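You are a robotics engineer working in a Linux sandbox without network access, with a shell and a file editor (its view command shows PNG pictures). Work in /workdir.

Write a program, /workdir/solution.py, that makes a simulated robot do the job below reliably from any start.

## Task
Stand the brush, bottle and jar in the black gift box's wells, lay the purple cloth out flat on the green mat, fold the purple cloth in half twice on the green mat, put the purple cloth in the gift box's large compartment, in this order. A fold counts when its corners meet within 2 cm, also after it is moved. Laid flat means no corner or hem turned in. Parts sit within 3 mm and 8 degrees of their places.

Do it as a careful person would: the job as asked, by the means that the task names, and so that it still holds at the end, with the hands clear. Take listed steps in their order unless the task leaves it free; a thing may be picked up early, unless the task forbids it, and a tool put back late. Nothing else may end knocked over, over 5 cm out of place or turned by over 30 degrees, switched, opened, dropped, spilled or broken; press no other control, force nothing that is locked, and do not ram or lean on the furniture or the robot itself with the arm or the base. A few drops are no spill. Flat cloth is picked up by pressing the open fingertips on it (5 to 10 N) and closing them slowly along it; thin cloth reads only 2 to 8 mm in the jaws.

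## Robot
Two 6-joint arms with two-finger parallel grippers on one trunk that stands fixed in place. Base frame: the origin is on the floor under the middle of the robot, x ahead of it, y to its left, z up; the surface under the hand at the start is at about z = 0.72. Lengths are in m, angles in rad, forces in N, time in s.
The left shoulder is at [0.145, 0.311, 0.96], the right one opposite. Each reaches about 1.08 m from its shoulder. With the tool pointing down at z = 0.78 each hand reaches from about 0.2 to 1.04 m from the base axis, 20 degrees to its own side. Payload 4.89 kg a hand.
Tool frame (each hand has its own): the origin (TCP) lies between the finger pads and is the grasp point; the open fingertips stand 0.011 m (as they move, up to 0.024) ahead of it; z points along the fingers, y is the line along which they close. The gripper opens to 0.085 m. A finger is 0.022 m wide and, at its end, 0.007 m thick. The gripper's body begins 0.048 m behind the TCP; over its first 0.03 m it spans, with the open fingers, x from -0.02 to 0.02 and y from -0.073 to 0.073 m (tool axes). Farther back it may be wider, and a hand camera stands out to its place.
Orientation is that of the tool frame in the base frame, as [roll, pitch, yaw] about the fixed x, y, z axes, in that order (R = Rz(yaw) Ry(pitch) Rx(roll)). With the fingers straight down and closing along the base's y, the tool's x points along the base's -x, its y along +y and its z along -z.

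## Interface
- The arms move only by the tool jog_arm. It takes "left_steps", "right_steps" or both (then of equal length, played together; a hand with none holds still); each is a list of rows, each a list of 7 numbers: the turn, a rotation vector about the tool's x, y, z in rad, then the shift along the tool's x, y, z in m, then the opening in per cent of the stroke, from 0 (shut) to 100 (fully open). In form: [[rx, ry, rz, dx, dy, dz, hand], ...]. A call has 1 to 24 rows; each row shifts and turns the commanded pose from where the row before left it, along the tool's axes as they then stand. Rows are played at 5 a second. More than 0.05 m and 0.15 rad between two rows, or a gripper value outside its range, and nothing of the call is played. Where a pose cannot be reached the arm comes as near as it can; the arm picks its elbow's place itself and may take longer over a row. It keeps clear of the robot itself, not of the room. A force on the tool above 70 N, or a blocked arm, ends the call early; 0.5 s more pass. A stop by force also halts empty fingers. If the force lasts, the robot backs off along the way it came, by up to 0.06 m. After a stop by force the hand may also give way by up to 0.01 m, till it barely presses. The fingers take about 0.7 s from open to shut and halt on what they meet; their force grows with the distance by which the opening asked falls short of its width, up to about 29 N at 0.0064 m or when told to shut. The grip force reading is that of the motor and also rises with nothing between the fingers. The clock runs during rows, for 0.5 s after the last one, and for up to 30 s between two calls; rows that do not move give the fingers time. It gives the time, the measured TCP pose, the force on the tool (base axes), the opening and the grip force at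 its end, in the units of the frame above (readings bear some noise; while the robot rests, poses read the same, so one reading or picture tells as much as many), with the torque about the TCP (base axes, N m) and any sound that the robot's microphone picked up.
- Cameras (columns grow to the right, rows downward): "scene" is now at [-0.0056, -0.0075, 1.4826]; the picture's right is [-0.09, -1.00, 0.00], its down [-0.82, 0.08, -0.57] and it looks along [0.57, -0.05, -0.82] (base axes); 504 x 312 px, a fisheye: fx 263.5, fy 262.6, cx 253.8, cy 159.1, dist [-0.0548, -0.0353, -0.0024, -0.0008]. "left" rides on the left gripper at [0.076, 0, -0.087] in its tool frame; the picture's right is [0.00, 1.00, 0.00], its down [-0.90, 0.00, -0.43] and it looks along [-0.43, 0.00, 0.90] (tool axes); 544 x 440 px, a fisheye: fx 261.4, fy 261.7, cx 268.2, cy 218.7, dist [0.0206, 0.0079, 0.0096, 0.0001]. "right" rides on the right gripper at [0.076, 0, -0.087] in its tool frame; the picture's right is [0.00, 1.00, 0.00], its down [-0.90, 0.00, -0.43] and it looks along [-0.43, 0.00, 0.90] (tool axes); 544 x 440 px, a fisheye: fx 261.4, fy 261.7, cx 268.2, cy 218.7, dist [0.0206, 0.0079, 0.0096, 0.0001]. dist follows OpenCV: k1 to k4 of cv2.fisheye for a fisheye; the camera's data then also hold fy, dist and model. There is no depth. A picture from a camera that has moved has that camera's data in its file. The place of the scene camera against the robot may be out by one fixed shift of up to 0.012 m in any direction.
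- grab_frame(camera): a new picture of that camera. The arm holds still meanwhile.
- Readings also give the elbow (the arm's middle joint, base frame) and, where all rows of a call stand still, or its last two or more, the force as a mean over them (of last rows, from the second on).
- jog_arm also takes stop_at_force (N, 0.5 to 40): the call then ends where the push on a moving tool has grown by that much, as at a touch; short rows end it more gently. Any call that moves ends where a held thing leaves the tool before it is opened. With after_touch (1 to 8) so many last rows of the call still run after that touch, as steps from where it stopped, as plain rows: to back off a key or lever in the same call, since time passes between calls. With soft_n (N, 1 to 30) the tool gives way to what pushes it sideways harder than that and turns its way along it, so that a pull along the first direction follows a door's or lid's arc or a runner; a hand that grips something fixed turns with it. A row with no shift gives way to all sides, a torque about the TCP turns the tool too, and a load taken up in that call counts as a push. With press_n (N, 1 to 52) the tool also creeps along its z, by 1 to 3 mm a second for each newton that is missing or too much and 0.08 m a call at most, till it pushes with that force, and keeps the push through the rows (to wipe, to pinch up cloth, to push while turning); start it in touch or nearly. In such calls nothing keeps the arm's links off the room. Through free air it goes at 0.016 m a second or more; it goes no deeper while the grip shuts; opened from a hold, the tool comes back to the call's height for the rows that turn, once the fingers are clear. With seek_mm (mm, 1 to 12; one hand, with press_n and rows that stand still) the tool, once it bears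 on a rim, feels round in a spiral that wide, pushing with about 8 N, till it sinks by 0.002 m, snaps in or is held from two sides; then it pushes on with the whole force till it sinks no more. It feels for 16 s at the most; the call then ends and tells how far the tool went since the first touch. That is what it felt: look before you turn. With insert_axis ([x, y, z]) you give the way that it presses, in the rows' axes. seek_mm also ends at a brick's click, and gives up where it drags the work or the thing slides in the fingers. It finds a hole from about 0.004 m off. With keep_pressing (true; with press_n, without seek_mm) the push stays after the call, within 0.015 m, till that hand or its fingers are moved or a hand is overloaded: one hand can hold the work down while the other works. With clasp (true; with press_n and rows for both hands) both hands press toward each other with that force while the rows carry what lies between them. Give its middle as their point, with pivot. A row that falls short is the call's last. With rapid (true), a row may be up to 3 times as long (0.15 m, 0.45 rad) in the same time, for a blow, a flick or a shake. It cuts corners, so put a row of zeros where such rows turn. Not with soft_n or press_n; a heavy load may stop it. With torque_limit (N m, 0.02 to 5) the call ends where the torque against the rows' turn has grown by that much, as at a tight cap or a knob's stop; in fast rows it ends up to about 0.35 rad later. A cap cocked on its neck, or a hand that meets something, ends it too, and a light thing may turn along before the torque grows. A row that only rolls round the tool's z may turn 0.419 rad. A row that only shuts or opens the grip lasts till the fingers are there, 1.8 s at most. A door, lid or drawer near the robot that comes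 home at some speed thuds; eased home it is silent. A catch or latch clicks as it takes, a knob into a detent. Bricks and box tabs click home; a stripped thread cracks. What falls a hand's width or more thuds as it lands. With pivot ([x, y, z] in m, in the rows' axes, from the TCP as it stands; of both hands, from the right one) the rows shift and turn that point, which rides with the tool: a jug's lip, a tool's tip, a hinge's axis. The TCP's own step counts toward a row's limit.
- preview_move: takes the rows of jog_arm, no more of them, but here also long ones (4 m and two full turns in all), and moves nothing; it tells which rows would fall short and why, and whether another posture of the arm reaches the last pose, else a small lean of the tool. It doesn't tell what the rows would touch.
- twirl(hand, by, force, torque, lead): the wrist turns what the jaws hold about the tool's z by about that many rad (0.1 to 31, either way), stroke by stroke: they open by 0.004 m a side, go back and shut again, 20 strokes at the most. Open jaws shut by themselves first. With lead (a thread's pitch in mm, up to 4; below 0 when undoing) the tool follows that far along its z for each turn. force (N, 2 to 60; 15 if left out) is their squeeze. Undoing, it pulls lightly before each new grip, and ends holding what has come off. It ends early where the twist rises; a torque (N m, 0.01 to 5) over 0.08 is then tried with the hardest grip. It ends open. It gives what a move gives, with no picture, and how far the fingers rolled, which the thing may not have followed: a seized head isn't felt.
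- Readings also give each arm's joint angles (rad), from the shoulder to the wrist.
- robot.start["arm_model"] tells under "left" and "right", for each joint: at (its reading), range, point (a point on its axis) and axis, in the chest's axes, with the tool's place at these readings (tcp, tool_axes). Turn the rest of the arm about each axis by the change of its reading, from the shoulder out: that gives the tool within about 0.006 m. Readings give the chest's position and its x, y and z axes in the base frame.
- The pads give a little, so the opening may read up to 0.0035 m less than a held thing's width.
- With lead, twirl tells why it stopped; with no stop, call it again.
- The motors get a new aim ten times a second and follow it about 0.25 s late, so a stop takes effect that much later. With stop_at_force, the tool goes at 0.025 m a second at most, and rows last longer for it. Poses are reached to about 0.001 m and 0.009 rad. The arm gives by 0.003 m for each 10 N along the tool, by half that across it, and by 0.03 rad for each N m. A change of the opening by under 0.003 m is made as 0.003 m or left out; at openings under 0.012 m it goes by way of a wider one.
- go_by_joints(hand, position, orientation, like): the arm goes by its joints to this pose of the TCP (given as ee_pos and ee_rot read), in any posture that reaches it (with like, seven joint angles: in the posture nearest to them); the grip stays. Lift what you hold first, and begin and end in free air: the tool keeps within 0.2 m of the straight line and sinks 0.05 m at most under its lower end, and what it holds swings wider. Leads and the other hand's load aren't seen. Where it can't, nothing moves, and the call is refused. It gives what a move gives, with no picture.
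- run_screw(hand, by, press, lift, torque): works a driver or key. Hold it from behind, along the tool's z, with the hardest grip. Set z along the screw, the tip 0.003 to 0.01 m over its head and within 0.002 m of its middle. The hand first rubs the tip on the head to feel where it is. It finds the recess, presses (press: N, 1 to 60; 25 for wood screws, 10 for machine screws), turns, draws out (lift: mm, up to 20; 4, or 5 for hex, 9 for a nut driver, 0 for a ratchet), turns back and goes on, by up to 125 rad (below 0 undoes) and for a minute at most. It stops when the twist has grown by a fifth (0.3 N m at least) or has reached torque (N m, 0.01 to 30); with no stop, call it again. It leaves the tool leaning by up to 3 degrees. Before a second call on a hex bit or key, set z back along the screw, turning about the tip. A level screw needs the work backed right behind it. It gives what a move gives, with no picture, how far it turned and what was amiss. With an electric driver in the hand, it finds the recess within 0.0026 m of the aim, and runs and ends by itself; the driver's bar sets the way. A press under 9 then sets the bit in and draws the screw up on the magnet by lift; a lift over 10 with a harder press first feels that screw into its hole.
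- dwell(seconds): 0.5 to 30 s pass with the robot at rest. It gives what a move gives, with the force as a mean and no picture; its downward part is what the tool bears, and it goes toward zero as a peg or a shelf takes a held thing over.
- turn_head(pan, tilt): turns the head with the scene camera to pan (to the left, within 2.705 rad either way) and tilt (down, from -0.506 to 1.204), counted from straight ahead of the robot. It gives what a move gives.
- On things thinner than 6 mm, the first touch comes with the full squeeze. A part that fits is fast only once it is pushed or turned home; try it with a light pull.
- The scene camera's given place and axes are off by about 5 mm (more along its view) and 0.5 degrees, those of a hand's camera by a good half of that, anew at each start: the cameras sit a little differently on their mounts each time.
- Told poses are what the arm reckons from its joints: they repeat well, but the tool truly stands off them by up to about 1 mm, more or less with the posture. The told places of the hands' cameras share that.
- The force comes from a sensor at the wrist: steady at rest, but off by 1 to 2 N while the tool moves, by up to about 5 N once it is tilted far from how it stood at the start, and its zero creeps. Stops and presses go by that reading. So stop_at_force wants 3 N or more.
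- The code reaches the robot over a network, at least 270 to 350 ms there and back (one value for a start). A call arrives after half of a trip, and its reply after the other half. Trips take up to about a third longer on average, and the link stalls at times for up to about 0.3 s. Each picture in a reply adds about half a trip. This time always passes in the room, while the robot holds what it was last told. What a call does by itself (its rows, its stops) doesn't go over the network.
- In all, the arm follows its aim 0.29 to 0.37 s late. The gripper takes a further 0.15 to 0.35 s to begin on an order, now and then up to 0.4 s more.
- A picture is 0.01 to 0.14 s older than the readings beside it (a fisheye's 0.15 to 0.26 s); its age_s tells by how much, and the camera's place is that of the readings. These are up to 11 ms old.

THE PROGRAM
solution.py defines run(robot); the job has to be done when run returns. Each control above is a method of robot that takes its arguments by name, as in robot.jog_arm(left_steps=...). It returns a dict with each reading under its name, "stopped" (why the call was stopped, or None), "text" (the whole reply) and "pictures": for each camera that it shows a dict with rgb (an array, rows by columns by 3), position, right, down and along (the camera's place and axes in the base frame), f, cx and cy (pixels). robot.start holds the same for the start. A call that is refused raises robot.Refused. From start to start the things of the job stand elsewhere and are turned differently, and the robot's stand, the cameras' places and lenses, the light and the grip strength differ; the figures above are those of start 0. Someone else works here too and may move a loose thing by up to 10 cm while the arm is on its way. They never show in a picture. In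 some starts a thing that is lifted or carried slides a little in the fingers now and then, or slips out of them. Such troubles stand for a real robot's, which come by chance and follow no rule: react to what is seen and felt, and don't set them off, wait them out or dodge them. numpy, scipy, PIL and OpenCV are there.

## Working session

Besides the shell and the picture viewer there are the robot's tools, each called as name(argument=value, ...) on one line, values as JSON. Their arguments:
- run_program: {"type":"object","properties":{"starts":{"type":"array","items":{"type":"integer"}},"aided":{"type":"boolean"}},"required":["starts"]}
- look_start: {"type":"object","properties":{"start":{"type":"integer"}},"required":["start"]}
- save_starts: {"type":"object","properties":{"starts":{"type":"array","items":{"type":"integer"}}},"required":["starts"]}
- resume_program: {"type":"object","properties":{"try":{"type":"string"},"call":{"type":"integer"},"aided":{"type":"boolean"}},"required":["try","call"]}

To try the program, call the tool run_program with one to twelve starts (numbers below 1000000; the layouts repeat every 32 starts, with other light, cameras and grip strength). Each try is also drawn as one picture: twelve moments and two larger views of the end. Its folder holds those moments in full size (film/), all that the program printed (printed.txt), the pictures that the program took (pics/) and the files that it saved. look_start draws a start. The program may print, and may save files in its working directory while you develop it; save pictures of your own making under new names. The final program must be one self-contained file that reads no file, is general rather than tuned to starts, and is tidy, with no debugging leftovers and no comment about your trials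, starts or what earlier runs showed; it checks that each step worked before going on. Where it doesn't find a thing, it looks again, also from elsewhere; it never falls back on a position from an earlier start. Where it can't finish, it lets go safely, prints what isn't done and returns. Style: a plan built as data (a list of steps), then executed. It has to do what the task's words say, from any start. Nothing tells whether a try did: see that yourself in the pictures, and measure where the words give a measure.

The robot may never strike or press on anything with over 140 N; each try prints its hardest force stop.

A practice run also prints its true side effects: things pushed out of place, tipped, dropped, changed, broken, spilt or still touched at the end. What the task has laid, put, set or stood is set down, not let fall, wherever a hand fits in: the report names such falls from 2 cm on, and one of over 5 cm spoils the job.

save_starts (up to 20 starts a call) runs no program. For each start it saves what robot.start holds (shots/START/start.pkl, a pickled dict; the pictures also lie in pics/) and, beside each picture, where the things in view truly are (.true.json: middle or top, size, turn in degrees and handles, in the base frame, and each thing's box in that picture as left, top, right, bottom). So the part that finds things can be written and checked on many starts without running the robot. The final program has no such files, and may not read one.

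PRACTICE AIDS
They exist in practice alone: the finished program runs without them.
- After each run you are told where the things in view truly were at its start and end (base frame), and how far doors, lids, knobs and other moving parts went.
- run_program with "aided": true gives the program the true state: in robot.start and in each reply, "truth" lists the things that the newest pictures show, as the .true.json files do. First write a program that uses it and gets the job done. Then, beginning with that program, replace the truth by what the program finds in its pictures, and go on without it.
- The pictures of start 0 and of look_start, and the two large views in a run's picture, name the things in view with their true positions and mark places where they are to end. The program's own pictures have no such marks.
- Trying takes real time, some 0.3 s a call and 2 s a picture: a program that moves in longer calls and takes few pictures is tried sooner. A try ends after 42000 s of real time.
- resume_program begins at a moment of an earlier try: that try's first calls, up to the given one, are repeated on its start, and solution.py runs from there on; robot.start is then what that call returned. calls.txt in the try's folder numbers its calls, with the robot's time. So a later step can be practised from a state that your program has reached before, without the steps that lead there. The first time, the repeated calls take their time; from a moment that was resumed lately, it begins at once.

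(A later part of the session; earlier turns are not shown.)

```bash
cd /workdir && cat dev/core.py dev/arms.py
```

```text
import contextlib
import copy
import functools
import itertools
from collections import namedtuple

import cv2
import numpy as np
from scipy import ndimage, optimize
from scipy.spatial.transform import Rotation

HANDS = ("left", "right")
OTHER = {"left": "right", "right": "left"}
TABLE = 0.72
UP = np.array([0.0, 0.0, 1.0])


class Trouble(Exception):
    """A step did not work out and has to be taken up again."""


# ---------------------------------------------------------------- geometry

def unit(v):
    v = np.asarray(v, float)
    return v / (np.linalg.norm(v) + 1e-12)


def length(v):
    return float(np.linalg.norm(v))


def wrap(angle, period=2 * np.pi):
    return (angle + period / 2) % period - period / 2


def heading(angle):
    return np.array([np.cos(angle), np.sin(angle)])


def bearing(v):
    return float(np.arctan2(v[1], v[0]))


def leftward(v):
    return np.array([-v[1], v[0]])


def turned(vector):
    return Rotation.from_rotvec(vector).as_matrix()


def at_height(xy, z):
    xy = np.asarray(xy, float)
    return np.concatenate([xy, np.full(xy.shape[:-1] + (1,), z)], -1)


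class Frame:
    """A place with three axes."""

    def __init__(self, place, axes):
        self.place, self.axes = np.asarray(place, float), np.asarray(axes, float)

    def __call__(self, points):
        return np.asarray(points, float) @ self.axes.T + self.place

    def __mul__(self, other):
        return Frame(self(other.place), self.axes @ other.axes)

    def inverse(self):
        return Frame(-self.place @ self.axes, self.axes.T)

    def nudged(self, change):
        """Shifted by the first three numbers and turned by the last three, in the base's axes."""
        return Frame(self.place + change[:3], turned(change[3:]) @ self.axes)

    def tilt(self):
        return float(np.arccos(np.clip(self.axes[2, 2], -1, 1)))


def pose(xy, z, yaw=0.0, lean=(0.0, 0.0)):
    """A hand's pose: its place, the way its camera faces, and the way its fingers lean off plumb."""
    return np.array([xy[0], xy[1], z, yaw, lean[0], lean[1]], float)


def shifted(q, xy=(0.0, 0.0), z=0.0, yaw=0.0):
    return q + pose(xy, z, yaw)


def frame_of(q):
    return Frame(q[:3], turned([q[5], -q[4], 0.0]) @ turned(UP * q[3]) @ np.diag([-1.0, 1.0, -1.0]))


def pose_of(frame):
    along = frame.axes[:, 2]
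    lean = unit(along[:2]) * np.arccos(np.clip(-along[2], -1, 1))
    plumb = turned([-lean[1], lean[0], 0.0]) @ frame.axes
    return pose(frame.place, frame.place[2], bearing(-plumb[:2, 0]), lean)


def refine(misfit, start, steps, rounds, scale=np.inf):
    """Gauss-Newton on misfit(x), which counts less and less beyond `scale`."""
    x = np.array(start, float)
    for _ in range(rounds):
        now = misfit(x)
        slopes = np.stack([misfit(x + step) - now for step in np.diag(steps)], 1)
        weights = 1 / np.sqrt(1 + (now / scale) ** 2)
        change = np.linalg.lstsq(slopes * weights[:, None], -now * weights, rcond=1e-4)[0]
        x += change / max(1.0, np.abs(change).max() / 12) * steps
        if np.abs(change).max() < 0.1:
            break
    return x


# ---------------------------------------------------------------- cameras

class View:
    """One fisheye picture with its camera's place."""

    ANGLES = np.linspace(0.0, 1.35, 1400)

    def __init__(self, picture, opening=None):
        self.rgb = np.ascontiguousarray(picture["rgb"])
        self.place = np.array(picture["position"], float)
        self.axes = np.array([picture["right"], picture["down"], picture["along"]], float).T
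        self.focal = np.array([picture["f"], picture.get("fy", picture["f"])], float)
        self.middle = np.array([picture["cx"], picture["cy"]], float)
        self.dist = np.array(picture.get("dist", np.zeros(4)), float)
        self.opening = opening

    def remounted(self, error):
        """The same view from a camera that sits off by `error` (shift and turn in its own axes)."""
        view = copy.copy(self)
        view.place, view.axes = self.place + self.axes @ error[:3], self.axes @ turned(error[3:])
        return view

    def _bend(self, t):
        k, s = self.dist, t * t
        return t * (1 + s * (k[0] + s * (k[1] + s * (k[2] + s * k[3]))))

    def project(self, points):
        q = (np.asarray(points, float) - self.place) @ self.axes
        r = np.hypot(q[..., 0], q[..., 1]) + 1e-12
        t = np.minimum(np.arctan2(r, q[..., 2]), self.ANGLES[-1])
        return q[..., :2] * (self._bend(t) / r)[..., None] * self.focal + self.middle

    def cast(self, points, z):
        """Where the points appear on the level z."""
        rays = np.asarray(points, float) - self.place
        return (self.place + rays * ((z - self.place[2]) / np.minimum(rays[..., 2:], -1e-3)))[..., :2]

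    def sample(self, image, points):
        px = self.project(points).astype(np.float32)
        return cv2.remap(image, px[..., 0], px[..., 1], cv2.INTER_LINEAR)

    def tints(self):
        """The logarithms of red over green, of blue over green, and of the brightness."""
        red, green, blue = np.log(cv2.GaussianBlur(self.rgb.astype(np.float32), (0, 0), 0.7) + 6).transpose(2, 0, 1)
        return red - green, blue - green, (red + green + blue) / 3

    def shows(self, points):
        """Which of the points lie in the picture, and not behind the camera's own gripper."""
        rows, columns = self.rgb.shape[:2]
        px = self.project(points)
        across, down = np.moveaxis((px - self.middle) / self.focal, -1, 0)
        seen = (px > 1).all(-1) & (px < (columns - 2, rows - 2)).all(-1) & (np.hypot(across, down) < 1.03)
        if self.opening is not None:
            across, gap = np.abs(across), self.opening / 0.27
            seen &= (down < 0.05 + 0.7 * self.opening) | (across < gap - 0.02) & (down < 0.52) \
                | (across > gap + 0.14 + 1.2 * np.maximum(down - 0.1, 0)) & (down < 0.3)
        return seen


class Chart:
    """A square grid on a level; its columns run along x, its rows along y."""

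    def __init__(self, centre, half, cell, z=TABLE):
        self.cell, self.z = cell, z
        self.size = int(round(2 * half / cell))
        self.origin = np.asarray(centre[:2], float) - half
        self.points = at_height(self.place(np.stack(np.meshgrid(*[np.arange(self.size)] * 2), -1)), z)

    def place(self, cells):
        return self.origin + np.asarray(cells, float) * self.cell

    def cells(self, xy):
        return (np.asarray(xy, float) - self.origin) / self.cell

    def patches(self, mask):
        """The outlines of the mask's patches with their areas, largest first."""
        outlines = cv2.findContours(mask.astype(np.uint8), cv2.RETR_EXTERNAL, cv2.CHAIN_APPROX_NONE)[0]
        found = [(self.place(outline[:, 0]), cv2.contourArea(outline) * self.cell ** 2) for outline in outlines]
        return sorted(found, key=lambda patch: -patch[1])


def rectangle_round(points):
    """The corners of the least rectangle round the points, anticlockwise."""
    corners = cv2.boxPoints(cv2.minAreaRect((points * 1000).astype(np.float32))).astype(float) / 1000
    return corners if leftward(corners[1] - corners[0]) @ (corners[2] - corners[1]) > 0 else corners[::-1]


# ---------------------------------------------------------------- the arms

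STROKE = 0.085


def fingertip(opening):
    """How far the fingertips stand ahead of the TCP."""
    return 0.024 - 0.013 * (max(opening - 0.01, 0) / 0.075) ** 2


def gripper_blocks(opening):
    """The gripper with its camera as blocks (low and high corner) in the tool's frame, for y >= 0."""
    tip, gap = fingertip(opening), opening / 2
    return np.array([[(-0.011, gap, tip - 0.038), (0.011, gap + 0.0075, tip)],
                     [(-0.014, gap, tip - 0.045), (0.014, gap + 0.016, tip - 0.026)],
                     [(-0.02, gap, -0.048), (0.02, gap + 0.031, tip - 0.045)],
                     [(-0.02, 0, -0.078), (0.02, max(gap + 0.031, 0.06), -0.048)],
                     [(-0.042, 0, -0.3), (0.042, 0.046, -0.078)],
                     [(0.04, 0, -0.13), (0.1, 0.025, -0.078)]])


def clearance(q, opening, points):
    """How far a gripper at q keeps from the points, and (but for its fingertips) from the table."""
    blocks, tool = gripper_blocks(opening), frame_of(q)
    middles, halves = blocks.mean(1), (blocks[:, 1] - blocks[:, 0]) / 2
    upward = tool.axes[2] * (1, np.sign(-tool.axes[2, 1]), 1)
    above = (q[2] + middles @ upward - halves @ np.abs(upward))[1:].min() - TABLE
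    local = tool.inverse()(points)
    local[:, 1] = np.abs(local[:, 1])
    outside = np.abs(local[:, None] - middles) - halves
    apart = np.linalg.norm(np.maximum(outside, 0), axis=2) + np.minimum(outside.max(2), 0)
    return min(above - 0.01, apart.min(initial=1.0))


class Slip(Trouble):
    """What a hand held has left it."""


class Stuck(Trouble):
    """An arm cannot go where it was to."""


class Arms:
    """Both arms, moved through poses in the base frame."""

    UPPER_ARM, FOREARM = 0.425, 0.3922
    REACH = 0.800            # shoulder to first wrist joint, a little short of a straight elbow
    FOLDED = 0.195           # the same with the elbow bent as far as it goes
    WRIST_SIDE, WRIST_OUT, WRIST_BACK = 0.1333, 0.0997, 0.242
    ROLL = 2.9

    def __init__(self, robot):
        self.robot = robot
        self.readings = dict(robot.start)
        self.grip = {hand: STROKE for hand in HANDS}
        self.mount = {camera: np.zeros(6) for camera in HANDS + ("scene",)}
        chest = np.array(robot.start["chest position"])
        self.shoulder = {hand: chest + robot.start["arm_model"][hand]["point"][0] for hand in HANDS}

    def call(self, control, **arguments):
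        try:
            reply = getattr(self.robot, control)(**arguments)
        except self.robot.Refused as refusal:
            raise Trouble(f"{control} was refused: {refusal}") from None
        self.readings.update(reply)
        DBG.note(reply)  # dbg
        return reply

    def look(self, camera):
        picture = self.call("grab_frame", camera=camera)["pictures"][camera]
        view = View(picture, self.opening(camera) if camera in HANDS else None).remounted(self.mount[camera])
        DBG.saw(self, camera, view)  # dbg
        return view

    def place(self, hand):
        return np.array(self.readings[hand + "_ee_pos"], float)

    def frame(self, hand):
        return Frame(self.place(hand), Rotation.from_euler("xyz", self.readings[hand + "_ee_rot"]).as_matrix())

    def opening(self, hand):
        return self.readings[hand + "_opening"]

    def squeeze(self, hand):
        return self.readings[hand + "_grasp_force"]

    def pose(self, hand):
        q = pose_of(self.frame(hand))
        roll = self.readings[hand + "_joint angles"][6] * (1 if hand == "left" else -1)
        about = self.posture(hand, q)[0] + roll
        q[3] = about + wrap(q[3] - about)
        return q

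    def posture(self, hand, q):
        """The way the arm points with the hand at q, and how far out and up its forearm ends."""
        along = frame_of(q).axes[:, 2]
        wrist = q[:3] - self.WRIST_BACK * along - self.shoulder[hand]
        side = self.WRIST_SIDE * (1 if hand == "left" else -1)
        azimuth = bearing(wrist) + np.arcsin(np.clip(side / length(wrist[:2]), -1, 1))
        joint = wrist - self.WRIST_OUT * unit(np.cross(along, at_height(leftward(heading(azimuth)), 0)))
        return azimuth, np.array([joint[:2] @ heading(azimuth), joint[2]])

    def stretch(self, hand, q):
        """By how much q is too far for the arm."""
        return length(self.posture(hand, q)[1]) - self.REACH

    def cramp(self, hand, q):
        """By how much q is too near for the arm."""
        return self.FOLDED - length(self.posture(hand, q)[1])

    def links(self, hand, q):
        """Points along the arm, from the shoulder to the wrist, with the hand at q."""
        azimuth, end = self.posture(hand, q)
        span = length(end)
        rise = np.arccos(np.clip((self.UPPER_ARM ** 2 + span ** 2 - self.FOREARM ** 2) / (2 * self.UPPER_ARM * span), -1, 1))
        in_plane = np.linspace(self.UPPER_ARM * heading(bearing(end) + rise), end, 6)
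        points = self.shoulder[hand] + in_plane @ np.array([at_height(heading(azimuth), 0), UP])
        aside = at_height(leftward(heading(azimuth)), 0) * self.WRIST_SIDE * (-1 if hand == "left" else 1)
        upper_arm = np.linspace(self.shoulder[hand], points[0], 4) + aside
        return np.vstack([upper_arm, points, points[-1] + aside / 2, points[-1] + aside, frame_of(q)(-UP * self.WRIST_BACK)])

    def clear_of(self, hand, q, opening, points):
        """How far the gripper and the arm keep from the points, with the hand at q."""
        free = clearance(q, opening, points)
        if length(q[4:]) > 0.4:
            free = min(free, np.linalg.norm(self.links(hand, q)[7:, None] - points, axis=2).min() - 0.075)
        return free

    def apart(self, poses):
        """How much room is left between the two arms with the hands at these poses."""
        gripper = np.array([(0, 0, 0), (0, 0.04, -0.06), (0, -0.04, -0.06), (0.08, 0, -0.1), (0, 0, -0.16)])
        radii = np.append(np.full(13, 0.065), [0.03, 0.04, 0.04, 0.04, 0.055])
        first, second = (np.vstack([self.links(hand, q), frame_of(q)(gripper)]) for hand, q in poses.items())
        return (np.linalg.norm(first[:, None] - second, axis=2) - radii[:, None] - radii).min()

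    def azimuth(self, hand, xy):
        return self.posture(hand, pose(xy, TABLE))[0]

    def unwound(self, hand, q, period=2 * np.pi):
        """Of the poses that do the same as q, the one that turns the wrist least."""
        ahead = self.posture(hand, q)[0]
        return shifted(q, yaw=ahead + wrap(q[3] - ahead, period) - q[3])

    def twist(self, hand, q):
        return abs(q[3] - self.posture(hand, q)[0])

    def leaned(self, hand, q, way=None, most=1.2):
        """q, leaning further (outward, or along `way`) just enough to be reached; None if that fails."""
        way = unit(q[:2] - self.shoulder[hand][:2]) if way is None else way

        def excess(lean):
            return self.stretch(hand, q + pose((0, 0), 0, 0, way * lean))
        if excess(0.0) <= 0:
            return q
        if excess(most) > 0:
            return None
        return q + pose((0, 0), 0, 0, way * optimize.brentq(excess, 0.0, most, xtol=1e-3))

    def drawn_in(self, hand, q):
        """q, drawn toward the shoulder as far as the arm needs to reach it."""
        inward = unit(self.shoulder[hand][:2] - q[:2])
        return next((near for near in (shifted(q, inward * by) for by in np.arange(0, 0.3, 0.01)) if self.stretch(hand, near) <= 0), q)

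    def within_reach(self, hand, q):
        """The nearest pose to q that the arm reaches: leaning outward, and drawn in if that is too little."""
        inward = unit(self.shoulder[hand][:2] - q[:2])
        q = q + pose((0, 0), 0, 0, inward * np.clip(self.cramp(hand, q) / self.WRIST_BACK, 0, 0.5))
        most = max(np.interp(q[2] - TABLE, (0.1, 0.18), (0.9, 1.2)) - length(q[4:]), 0.01)
        for step in range(150):
            reached = self.leaned(hand, shifted(q, inward * 0.004 * step), most=most)
            if reached is not None:
                ahead = self.posture(hand, reached)[0]
                return shifted(reached, yaw=np.clip(q[3], ahead - self.ROLL, ahead + self.ROLL) - q[3])
        return q

    def play(self, paths, **options):
        """Play one (pose, opening) a row for each hand named; returns why it stopped, or None."""
        rows = {hand: [] for hand in paths}
        for hand, path in paths.items():
            before = self.frame(hand)
            for q, opening in path:
                step = before.inverse() * frame_of(q)
                rows[hand].append([*Rotation.from_matrix(step.axes).as_rotvec(), *step.place, 100 * opening / STROKE])
                before = frame_of(q)
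        count = len(next(iter(rows.values())))
        for first in range(0, count, 24):
            reply = self.call("jog_arm", **{hand + "_steps": rows[hand][first:first + 24] for hand in rows}, **options)
            for hand in rows:
                self.grip[hand] = paths[hand][min(first + 24, count) - 1][1]
            if reply.get("stopped"):
                "as much as was asked" in reply["stopped"] or DBG.log("stopped", reply["stopped"][:130])  # dbg
                return reply["stopped"]
        return None

    def paths(self, routes, step=0.045):
        """Each hand's poses, row by row and in step with the other, from where it is through its route."""
        def steps(first, last):
            jumps = last - first
            count = max(np.linalg.norm(jumps[:, :3], axis=1).max() / step, np.linalg.norm(jumps[:, 3:], axis=1).max() / 0.13)
            return np.linspace(first, last, max(int(np.ceil(count - 0.01)), 1) + 1)[1:]

        rows = [np.array([self.pose(hand) for hand in routes])]
        for leg in range(max(len(route) for route in routes.values())):
            for row in steps(rows[-1], np.array([route[min(leg, len(route) - 1)] for route in routes.values()])):
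                rows += list(steps(rows[-1], np.array([self.within_reach(hand, q) for hand, q in zip(routes, row)])))
        return dict(zip(routes, map(list, np.swapaxes(rows, 0, 1))))

    def least_gap(self, routes):
        """How near these routes bring the arms to each other, where that is nearer than they are."""
        still, paths = {hand: self.pose(hand) for hand in HANDS}, self.paths(routes)
        gaps = np.array([self.apart({**still, **dict(zip(paths, row))}) for row in zip(*paths.values())])
        return gaps[gaps < gaps[0] - 0.01].min(initial=np.inf)

    def move(self, routes, grips=None, step=0.045, rest=0, **options):
        """Take each hand named through its list of poses; returns why it stopped, or None."""
        grips, paths = {**self.grip, **(grips or {})}, self.paths(routes, step)
        if self.least_gap(routes) < -0.025:
            raise Stuck("the arms would get in each other's way")
        paths = {hand: path[1:] + [path[-1]] * rest for hand, path in paths.items()}
        stopped = self.play({hand: [(q, grips[hand]) for q in path] for hand, path in paths.items()}, **options)
        if stopped and "left the tool" in stopped:
            raise Slip("it slipped from the fingers")
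        shortfall = max(length(self.place(hand) - paths[hand][-1][:3]) for hand in paths)
        if shortfall > 0.006 and not stopped: DBG.log("SHORT", {h: (np.round(self.pose(h), 3), np.round(paths[h][-1], 3)) for h in paths}, self.readings["text"][:200])  # dbg
        if shortfall > 0.02 and "stop_at_force" not in options:
            raise Stuck("an arm was held up on its way")
        return stopped

    def go(self, hand, *route, grip=None, **options):
        return self.move({hand: route}, None if grip is None else {hand: grip}, **options)

    def set_grips(self, grips, rows=2):
        return self.play({hand: [(self.pose(hand), grip)] * rows for hand, grip in grips.items()})

    def raised(self, hand, z):
        """The hand's pose, lifted to z if it is lower."""
        return shifted(self.pose(hand), z=max(0.0, z - self.place(hand)[2]))
```

```bash
cd /workdir && cat dev/room.py dev/parts.py
```

```text
# ---------------------------------------------------------------- the workplace

def free_from(obstacles, middle, way, half):
    """How far the obstacles keep from an oblong round `middle`, with its first side along `way`."""
    return (np.abs((obstacles[:, :2] - middle) @ np.transpose([way, leftward(way)])) - half).max(1).min()


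class Workplace:
    """What is known of the table, and the ways of looking at it."""

    HIGH = TABLE + 0.38      # over everything on and beside the table
    LOW = TABLE + 0.14       # over everything on the box's board
    HANDY = 0.55             # how far ahead of the robot both hands work best
    TABLE_END = 0.745        # from the mat's middle, past the box; tall furniture stands beyond

    def __init__(self, robot):
        self.arms = Arms(robot)
        self.mat = self.box = self.box_hand = None
        self.parts, self.filled = {}, set()
        self.dice = np.random.default_rng(0)

    def spot(self, out, along):
        """The place so far out from the mat's middle, and so far along toward the box."""
        return self.mat + out * self.out + along * self.to_box

    def parking(self, hand):
        """Where a hand waits: high up before its shoulder, and well aside of the mat."""
        aside = self.arms.shoulder[hand][1]
        if self.box_hand:
            aside = max(aside, self.spot(self.middle, 0.5 if hand == self.box_hand else -0.45)[1], key=lambda y: y * aside)
        return pose((0.5, aside), self.HIGH + 0.08)

    def route(self, hand, q, aside):
        """A way to q over everything on the table; it rises and sinks so far `aside`, toward the arm's own side."""
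        arms, now = self.arms, self.arms.pose(hand)
        z = max(q[2], self.HIGH if length(now[:2] - q[:2]) > 0.33 or now[2] > self.HIGH else self.LOW)
        if not aside:
            return [arms.drawn_in(hand, arms.raised(hand, z)), arms.drawn_in(hand, shifted(q, z=z - q[2])), q]
        side = np.array([0.0, np.copysign(aside, arms.shoulder[hand][1])])
        ends = [shifted(each, z=max(self.LOW - each[2], 0.0)) for each in (now, q)]
        first, last = (shifted(each, side * (each[2] < self.HIGH)) for each in ends)
        over = [arms.drawn_in(hand, shifted(each, z=max(z - each[2], 0.0))) for each in (first, last)]
        return [ends[0], first, *over, last, ends[1], q]

    def bring(self, poses, grip=None, staying=()):
        """Take hands to their poses, clear of each other; park any other that is not `staying`."""
        arms = self.arms
        parkers = {hand: self.parking(hand) for hand in HANDS if hand not in poses and hand not in staying
                   and length(arms.pose(hand) - self.parking(hand)) > 0.03}
        if parkers and poses and arms.least_gap({hand: self.route(hand, q, 0.0) for hand, q in {**poses, **parkers}.items()}) < 0.03:
            self.bring(parkers, staying=HANDS)
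            parkers = {}
        if poses or parkers:
            options = []
            for aside in (0.0, 0.12, 0.22):
                routes = {hand: self.route(hand, q, aside) for hand, q in {**poses, **parkers}.items()}
                options.append((min(arms.least_gap(routes), 0.025) - 0.04 * aside, routes))
                if options[0][0] > 0.02:
                    break
            arms.move(max(options, key=lambda each: each[0])[1], None if grip is None else dict.fromkeys(poses, grip), rest=2)

    def park(self):
        """Take both hands out of the way; one after the other where they hinder each other."""
        arms = self.arms
        try:
            return self.bring({})
        except Stuck:
            pass
        for aside in (0.22, 0.0, 0.12):
            for hand in sorted(HANDS, key=lambda hand: arms.place(hand)[0]):
                with contextlib.suppress(Trouble):
                    arms.move({hand: self.route(hand, self.parking(hand), aside)})

    def crowding(self, hand, q):
        """How deep the arm would come into the room beside the table, or into the other arm's, with the hand at q."""
        points = self.arms.links(hand, q)
        beyond = (points[:, :2] - self.mat) @ self.to_box - self.TABLE_END + 0.08
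        return max(0.0, np.minimum(beyond, self.HIGH - points[:, 2]).max(), 0.38 - length(q[:2] - self.arms.shoulder[OTHER[hand]][:2]))

    def handiest(self, xy):
        """The hand that works at xy with the least strain."""
        def strain(hand):
            q = pose(xy, TABLE + 0.05)
            return self.arms.stretch(hand, q) + 1.5 * self.crowding(hand, self.arms.within_reach(hand, q))
        return min(HANDS, key=strain)

    def views_of(self, hand, xy, z, turns):
        """Pictures with the hand above xy and its wrist turned several ways."""
        arms = self.arms
        ahead = arms.azimuth(hand, xy)
        turns = sorted(turns, reverse=bool(arms.pose(hand)[3] > ahead))
        views = []
        for turn in turns:
            self.bring({hand: pose(xy, z, ahead + turn)}, arms.grip[hand] if arms.squeeze(hand) > 3 else STROKE)
            views.append(arms.look(hand))
        return views

    def head_views(self, pans=(0.45, -0.45, 0.0), tilt=0.92):
        self.park()
        views = []
        for pan in pans:
            self.arms.call("turn_head", pan=pan, tilt=tilt)
            views.append(self.arms.look("scene"))
        return views

    def survey(self, attempt):
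        """Find the mat and the box with the head's camera."""
        views = self.head_views(np.array([0.45, -0.45, 0.0]) * (1 + 0.5 * attempt), 0.92 + 0.15 * (-1) ** attempt * attempt)
        corners = mat_corners(views)
        if corners is None:
            raise Trouble("the green mat is not in sight")
        self.mat = corners.mean(0)
        score, self.box = max((box_roughly(view, self.mat, 0.6) for view in views), key=lambda found: found[0])
        if score < 0.5:
            raise Trouble("the gift box is not in sight")
        ways = [unit(side) for side in corners - np.roll(corners, 1, 0)]
        self.to_box = max(ways, key=lambda way: way @ (self.box.place[:2] - self.mat))
        self.out = max(leftward(self.to_box), -leftward(self.to_box), key=lambda way: way[0])
        self.left = leftward(self.out)
        self.box_hand = "left" if self.to_box @ self.left > 0 else "right"
        self.middle = self.HANDY - self.mat @ self.out
        DBG.log("mat", self.mat, "out", self.out, "box", score, self.box.place)  # dbg

    def calibrate(self, attempt):
        """Measure how each hand's camera sits on its mount, from views of the mat's lines."""
        arms = self.arms
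        for hand in HANDS:
            offset = self.mat - arms.shoulder[hand][:2]
            centre = self.mat - unit(offset) * np.clip(length(offset) - 0.65, -0.06, 0.12)
            arms.mount[hand], views = np.zeros(6), []
            for turn, aside, height in ((-2.0, 0.07, 0.28), (0.0, -0.07, 0.28), (2.0, 0.07, 0.28), (2.2, -0.05, 0.14),
                                        (0.7, 0.06, 0.14), (-0.7, -0.06, 0.14), (-2.2, 0.0, 0.14)):
                xy = centre + aside * leftward(unit(offset))
                views += self.views_of(hand, xy, TABLE + height + 0.01 * attempt, [turn])
            error = mount_error(views, centre)
            DBG.log("mount", hand, error * 1000)  # dbg
            if length(error[:3]) > 0.016 or length(error[3:]) > 0.035:
                raise Trouble(f"the {hand} camera's views of the mat do not agree")
            arms.mount[hand] = error

    def find_box(self, hand):
        """Measure where the box stands now, looking wider for it if it has gone from its place."""
        guess = self.box
        for attempt in range(4):
            views = self.views_of(hand, guess((0.09, 0.0, 0.0))[:2], self.LOW + 0.01, (-1.57, 0.0, 1.57))
            box, share = box_closely(views, guess, self.filled)
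            DBG.box(box, share)  # dbg
            if share > 0.55 and length(box.place - guess.place) < 0.03:
                for part in PARTS:
                    if part.well in self.filled:
                        self.parts[part.name] = box * self.box.inverse() * self.parts[part.name]
                self.box = box
                return views
            if share > 0.55:
                guess = box
            elif attempt < 2:
                view, = self.views_of(hand, guess.place[:2], self.HIGH, [1.5 * attempt])
                guess = box_roughly(view, guess.place, 0.15)[1]
            else:
                guess = max((box_roughly(view, self.mat, 0.6) for view in self.head_views()), key=lambda found: found[0])[1]
        raise Trouble("the gift box could not be measured")

    def find_part(self, part):
        """Find roughly where a part is, with ever wider looks."""
        known = self.parts.get(part.name)
        centre = self.box.place[:2] if known is None else known.place[:2]
        away = unit(centre - self.arms.shoulder[self.handiest(centre)][:2])
        for xy in (centre, centre + 0.15 * away, (centre + self.mat) / 2, centre - 0.15 * away):
            views = self.views_of(self.handiest(xy), xy, self.HIGH - 0.03, (-2.0, 0.0, 2.0))
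            for each in PARTS:
                if each is part or each.name not in self.parts:
                    frame, overlap = spot_part(each, views, xy, 0.42)
                    DBG.part("spot", each, frame, overlap)  # dbg
                    if overlap > 0.45:
                        self.parts[each.name] = frame
                    elif each is part:
                        self.parts.pop(part.name, None)
            if part.name in self.parts:
                return
        raise Trouble(f"the {part.name} is not in sight")

    def measure_part(self, part, hand):
        """Measure a part from close by; False if it is not near where it was last seen."""
        for _ in range(3):
            xy = self.parts[part.name](UP * part.height / 2)[:2]
            views = self.views_of(hand, xy, self.LOW, (-1.57, 0.0, 1.57))
            frame, overlap = spot_part(part, views, xy, 0.14)
            if overlap > 0.45:
                frame, overlap = part_closely(part, views, frame, (1.5, 0.8))
            DBG.part("measure", part, frame, overlap)  # dbg
            if overlap <= 0.45:
                return False
            self.parts[part.name] = frame
            if length(frame(UP * part.height / 2)[:2] - xy) < 0.025 and overlap > 0.58:
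                return True
        return False

    def floor(self, xy):
        """How far above the table the fingertips would come to bear at xy."""
        inside = (np.abs(self.box.inverse()(at_height(xy, TABLE))[:2]) < BOX[:2] / 2).all()
        return self.box(COMPARTMENT)[2] - TABLE if inside else 0.0

    def obstacles(self, but=None):
        """Points on the box and on the parts."""
        rim = oblong(BOX[:2] - BOX_WALL, 0.004)[0]
        clouds = [self.box(at_height(rim, z)) for z in (BOX[2], BOX[2] - 0.012)]
        for part in PARTS:
            if part is not but and part.name in self.parts:
                points = np.vstack([piece.points for piece in part.pieces])
                if not part.round:
                    points = at_height(oblong((part.width, 0.1), 0.005)[0], part.height)
                clouds.append(self.parts[part.name](points))
        return np.vstack(clouds)

    def within_mat(self, points):
        """How far the points keep within the mat's edges."""
        return (MAT / 2 - np.abs((points - self.mat) @ np.transpose([self.out, self.to_box]))).min()

# ---------------------------------------------------------------- standing the parts in their wells

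# `held` is the hand's frame in the part's own; `pick` and `put` are the hand's poses at either end.
Carry = namedtuple("Carry", "cost hand held pick put opening")


class Fitter:
    """Stands the parts in the box's wells."""

    def __init__(self, room):
        self.room, self.arms = room, room.arms
        self.whims = {}          # extra costs that vary the choice of grip from one attempt to the next
        self.doubted = None      # where a part was thought to be when it last seemed to have been moved
        self.carried = None

    def seat(self, part):
        return self.room.box * Frame(at_height(part.well, WELL_FLOOR), np.eye(3))

    def strain(self, hand, q, opening, obstacles):
        """How awkward it is to come down to q; infinite where that cannot be done."""
        arms = self.arms
        if arms.stretch(hand, q) > -0.002 or arms.cramp(hand, q) > -0.002 or arms.twist(hand, q) > arms.ROLL - 0.15:
            return np.inf
        free = min(clearance(shifted(q, z=z), opening, obstacles) for z in (0.0, 0.015, 0.035))
        if free < -0.001:
            return np.inf
        return 60 * max(0.008 - free, 0) + 0.04 * arms.twist(hand, q) + 12 * self.room.crowding(hand, q)

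    def grasps(self, part, frame, pitch):
        """The ways to grip the part with the fingers pitched so, each as (cost, hand's pose, its frame in the part's)."""
        lying = frame.tilt() > 0.8
        aim = frame(UP * (min(0.028, part.height / 2) if lying else part.hold))
        if lying:
            depth, yaws = 0.005, bearing(frame.axes[:, 2]) + np.array([0, np.pi])
        else:
            depth = (part.hold - part.lowest - 0.011 * np.sin(abs(pitch))) / np.cos(pitch)
            yaws = np.arange(24) * np.pi / 12 if part.round else bearing(frame.axes[:, 1]) + np.array([0, np.pi])
        for yaw in yaws:
            slope = 0.0 if part.round else np.arcsin(-frame.axes[:2, 2] @ heading(yaw))
            upright = frame if part.round else Frame(frame.place, turned(UP * yaw) @ turned([0, -slope, 0]) @ turned(UP * np.pi / 2))
            square = frame_of(pose(aim, aim[2], yaw, heading(yaw) * (pitch + slope)))
            back = Frame(UP * (depth - fingertip(part.width)), np.eye(3))
            for roll in (0.0,) if part.round else (0.0, -0.12, 0.12, -0.24, 0.24):
                rolled = Frame(aim, turned(at_height(heading(yaw), 0) * roll) @ square.axes)
                yield 3 * abs(roll), pose_of(rolled * back), upright.inverse() * square * back

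    def best_carry(self, part, goals, pitches):
        """The least awkward way to take the part to one of the goals (frames), or None."""
        frame, obstacles, best = self.room.parts[part.name], self.room.obstacles(part), None
        for hand, pitch in itertools.product(HANDS, pitches):
            picks = []
            for cost, q, held in self.grasps(part, frame, pitch):
                q = self.arms.unwound(hand, q)
                cost += 1.5 * abs(pitch) + self.whims[hand] @ heading(q[3])
                picks += [(cost + extra + self.strain(hand, q, part.width + play, obstacles), q, held, part.width + play)
                          for extra, play in ((0.0, 0.02), (0.15, 0.008))]
            picks = sorted((each for each in picks if np.isfinite(each[0])), key=lambda each: each[0])
            for (cost, pick, held, opening), goal in itertools.product(picks[:1 if part.round and frame.tilt() < 0.8 else 4], goals):
                put = self.arms.unwound(hand, pose_of(goal * held))
                total = cost + self.strain(hand, put, part.width + 0.008, obstacles)
                if total < (np.inf if best is None else best.cost):
                    best = Carry(total, hand, held, pick, put, opening)
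        return best

    def free_spot(self, part):
        """A place on the mat, clear of the things, that both hands come near."""
        room = self.room
        spots = [room.spot(*offset) for offset in itertools.product(np.linspace(-0.15, 0.15, 7), repeat=2)]
        obstacles = room.obstacles(part)[:, :2]
        return min(spots, key=lambda xy: max(length(xy - self.arms.shoulder[hand][:2]) for hand in HANDS)
                   + 5 * max(0.0, 0.13 - np.linalg.norm(obstacles - xy, axis=1).min()))

    def plan(self, part):
        """The next carry, and whether it ends in the well; else it ends on the mat, upright where it can."""
        frame, spot = self.room.parts[part.name], self.free_spot(part)
        spins = [Frame((0, 0, 0), turned(UP * yaw)) for yaw in np.arange(24) * np.pi / 12]
        standing = [Frame(at_height(spot, TABLE), spin.axes) for spin in spins]
        gentle, near_spot = (0.0, -0.08, 0.08, -0.16, 0.16, -0.25, 0.25, -0.35, 0.35, -0.45), length(frame.place[:2] - spot) < 0.1
        if frame.tilt() < 0.8:
            carry = self.best_carry(part, [self.seat(part) * spin for spin in spins[::1 if part.round else 12]], gentle)
            home = carry is not None and (carry.cost < 1.6 or near_spot)
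            carry = carry if home else self.best_carry(part, standing, gentle)
        else:
            axes = turned(UP * (bearing(-self.room.to_box) - bearing(frame.axes[:, 2]))) @ frame.axes
            lying = Frame(at_height(spot, TABLE + part.width / 2) - axes[:, 2] * part.height / 2, axes)
            home, carry = False, near_spot and self.best_carry(part, standing, (-1.0, -1.1)) or self.best_carry(part, [lying], gentle)
        if carry is None:
            raise Trouble(f"there is no room to grip the {part.name}")
        return carry, home

    def still_there(self, part, hand):
        """Whether one more picture shows the part where it was measured, or it was measured there twice."""
        known = self.room.parts[part.name]
        view = self.arms.look(hand)
        if not view.shows(known(UP * part.height)) or self.doubted is not None and length(self.doubted - known.place) < 0.003:
            return True
        frame, overlap = part_closely(part, [view], known, (1.5,))
        moved = view.cast(frame(UP * part.hold), TABLE) - view.cast(known(UP * part.hold), TABLE)
        DBG.log("still there", round(overlap, 2), moved * 1000)  # dbg
        self.doubted = None if overlap > 0.4 and length(moved) < 0.004 else known.place
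        return self.doubted is None

    def pick(self, part, carry):
        """Grip the part; returns the hand's frame in the part's own."""
        arms, hand = self.arms, carry.hand
        self.room.bring({hand: shifted(carry.pick, z=0.075)}, STROKE)
        if not self.still_there(part, hand):
            raise Trouble(f"the {part.name} has been moved")
        arms.go(hand, shifted(carry.pick, z=0.045), grip=carry.opening, rest=1)
        if not arms.go(hand, carry.pick, step=0.006, stop_at_force=4):
            arms.go(hand, carry.pick, rest=1)
        DBG.log("down", (arms.place(hand) - carry.pick[:3]) * 1000, arms.readings[hand + "_force"])  # dbg
        if arms.place(hand)[2] - carry.pick[2] > 0.004:
            raise Trouble(f"the fingers met something on the way to the {part.name}")
        error = frame_of(carry.pick).inverse() * arms.frame(hand)
        arms.play({hand: [(arms.pose(hand), opening) for opening in (part.width + 0.004, part.width - 0.003, 0.0, 0.0)]})
        DBG.log("gripped", arms.opening(hand), arms.squeeze(hand), error.place * 1000)  # dbg
        self.carried = (part, carry)
        if not self.holds(part, hand):
            raise Trouble(f"the fingers missed the {part.name}")
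        return carry.held * Frame(error.place * (1, 0, 1), error.axes)

    def holds(self, part, hand):
        return part.width - 0.006 < self.arms.opening(hand) < part.width + 0.003 and self.arms.squeeze(hand) > 3

    def carry_over(self, part, carry):
        """Lift the part just over what lies on its way, and bring it above its goal."""
        arms, hand = self.arms, carry.hand
        obstacles = self.room.obstacles(part)
        way = np.linspace(arms.place(hand)[:2], carry.put[:2], 12)
        near = np.linalg.norm(obstacles[:, None, :2] - way, axis=2).min(1) < 0.09
        z = obstacles[near, 2].max(initial=TABLE + 0.01) + 0.016 + length(carry.held.place)
        arms.go(hand, shifted(arms.pose(hand), z=0.015), step=0.008)
        arms.go(hand, arms.raised(hand, z), shifted(carry.put, z=max(z - carry.put[2], 0.02)), step=0.03, rest=2)
        if not self.holds(part, hand):
            raise Slip(f"the {part.name} slipped from the fingers")

    def lower(self, hand, put):
        """Lower the held part to `put`; True unless it comes to bear well above that."""
        arms = self.arms
        arms.go(hand, shifted(put, z=0.018), step=0.012, rest=1)
        arms.go(hand, shifted(put, z=0.016), rest=1)
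        arms.go(hand, shifted(put, z=-0.006), step=0.002, stop_at_force=4)
        DBG.log("lowered", (arms.place(hand) - put[:3]) * 1000, arms.readings[hand + "_force"])  # dbg
        return arms.place(hand)[2] - put[2] < 0.0035

    def let_go(self, part, hand):
        arms, self.carried = self.arms, None
        arms.set_grips({hand: max(part.width, arms.opening(hand)) + 0.008}, 4)
        arms.go(hand, shifted(arms.pose(hand), z=0.05), step=0.015)

    def put_down(self):
        """Set a part that is still held back where it was taken, and open the fingers."""
        if self.carried:
            part, carry = self.carried
            with contextlib.suppress(Trouble):
                if self.holds(part, carry.hand):
                    self.carry_over(part, carry._replace(put=carry.pick))
            with contextlib.suppress(Trouble):
                if self.arms.squeeze(carry.hand) > 3:
                    self.arms.go(carry.hand, shifted(self.arms.pose(carry.hand), z=-0.2), step=0.005, stop_at_force=4)
            self.let_go(part, carry.hand)

    def insert(self, part, carry, held):
        """Lower the held part into its well and let go; True if it was felt to sink in."""
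        room, arms, hand = self.room, self.arms, carry.hand
        spin = self.seat(part).inverse() * frame_of(carry.put) * carry.held.inverse()
        box, share = box_closely([arms.look(hand)], room.box, room.filled)
        DBG.log("box check", share, (box.place - room.box.place) * 1000)  # dbg
        if share < 0.5 or length(box(at_height(part.well, 0)) - room.box(at_height(part.well, 0))) > 0.0025:
            room.find_box(hand)
        put = arms.unwound(hand, pose_of(self.seat(part) * spin * held))
        if length(arms.place(hand)[:2] - put[:2]) > 0.01:
            room.bring({hand: shifted(put, z=0.03)})
        sunk = self.lower(hand, put)
        if not sunk:
            DBG.inhand("stuck", self, part, hand, held)  # dbg
            arms.play({hand: [(arms.pose(hand), 0.0)] * 3}, press_n=8, seek_mm=4, insert_axis=list(-arms.frame(hand).axes[2]))
            DBG.log("seek", (arms.place(hand) - put[:3]) * 1000, arms.readings["text"][:80], arms.readings["text"][-300:])  # dbg
            sunk = arms.place(hand)[2] - put[2] < 0.0035
        left_at = (arms.frame(hand) * held.inverse()).place
        room.parts[part.name] = Frame(at_height(left_at[:2], self.seat(part).place[2]), (self.seat(part) * spin).axes)
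        self.let_go(part, hand)
        return sunk

    def look_at(self, hand, frame):
        return self.room.views_of(hand, frame.place[:2], self.room.LOW + 0.005, (-1.57, 1.57))

    def seen_sunk(self, part, views, expected):
        """Whether the part is seen where it is expected, sunk in a well."""
        frame, overlap = part_closely(part, views, expected, sunk=INSERT_TOP - WELL_FLOOR)
        off = expected.inverse() * frame
        skew = 0.0 if part.round else abs(wrap(bearing(off.axes[:, 0]), np.pi))
        DBG.log("seated?", part.name, round(overlap, 2), off.place * 1000, round(np.degrees(skew), 1)); DBG.seat(part)  # dbg
        return overlap > 0.4 and length(off.place[:2]) < 0.004 and off.place[2] < 0.0035 and skew < 0.1

    def sits(self, part, hand):
        """Whether the part is seen in its well, with the box measured afresh."""
        room = self.room
        room.filled.add(part.well)
        room.find_box(hand)
        if self.seen_sunk(part, self.look_at(hand, self.seat(part)), self.seat(part)):
            room.parts[part.name] = self.seat(part)
        else:
            room.filled.discard(part.well)
        return part.well in room.filled

    def stand(self, part, attempt):
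        """Take the part to its well, by way of the mat if it lies on its side or is hard to get at."""
        room = self.room
        self.whims = {hand: room.dice.normal(size=2) * 0.1 * min(attempt, 3) for hand in HANDS}
        room.filled.discard(part.well)
        for _ in range(5):
            if part.name not in room.parts:
                room.find_part(part)
            looker = room.handiest(room.parts[part.name].place[:2])
            if not room.measure_part(part, looker):
                room.find_part(part)
                continue
            carry, home = self.plan(part)
            DBG.log("carry", part.name, home, round(carry.cost, 2), carry.hand, carry.pick, carry.put, carry.opening)  # dbg
            if home:
                if carry.hand != looker and not room.measure_part(part, carry.hand):
                    continue
                room.find_box(carry.hand)
                carry, home = self.plan(part)
            held = self.pick(part, carry)
            self.carry_over(part, carry)
            if home:
                sunk, left_at = self.insert(part, carry, held), room.parts[part.name]
                if sunk and self.seen_sunk(part, self.look_at(carry.hand, left_at), left_at) or self.sits(part, carry.hand):
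                    room.filled.add(part.well)
                    return
                raise Trouble(f"the {part.name} does not sit in its well")
            self.lower(carry.hand, carry.put)
            self.let_go(part, carry.hand)
            room.parts[part.name] = frame_of(carry.put) * carry.held.inverse()
        raise Trouble(f"the {part.name} could not be brought to its well")

    def review(self, attempt):
        """Look at each part in its well once more, and stand it there again if it has come out."""
        room = self.room
        hand = room.handiest(self.seat(PARTS[0]).place[:2])
        views = room.find_box(hand)
        for part in PARTS:
            if not self.seen_sunk(part, views, self.seat(part)) and not self.sits(part, hand):
                self.stand(part, attempt)
```

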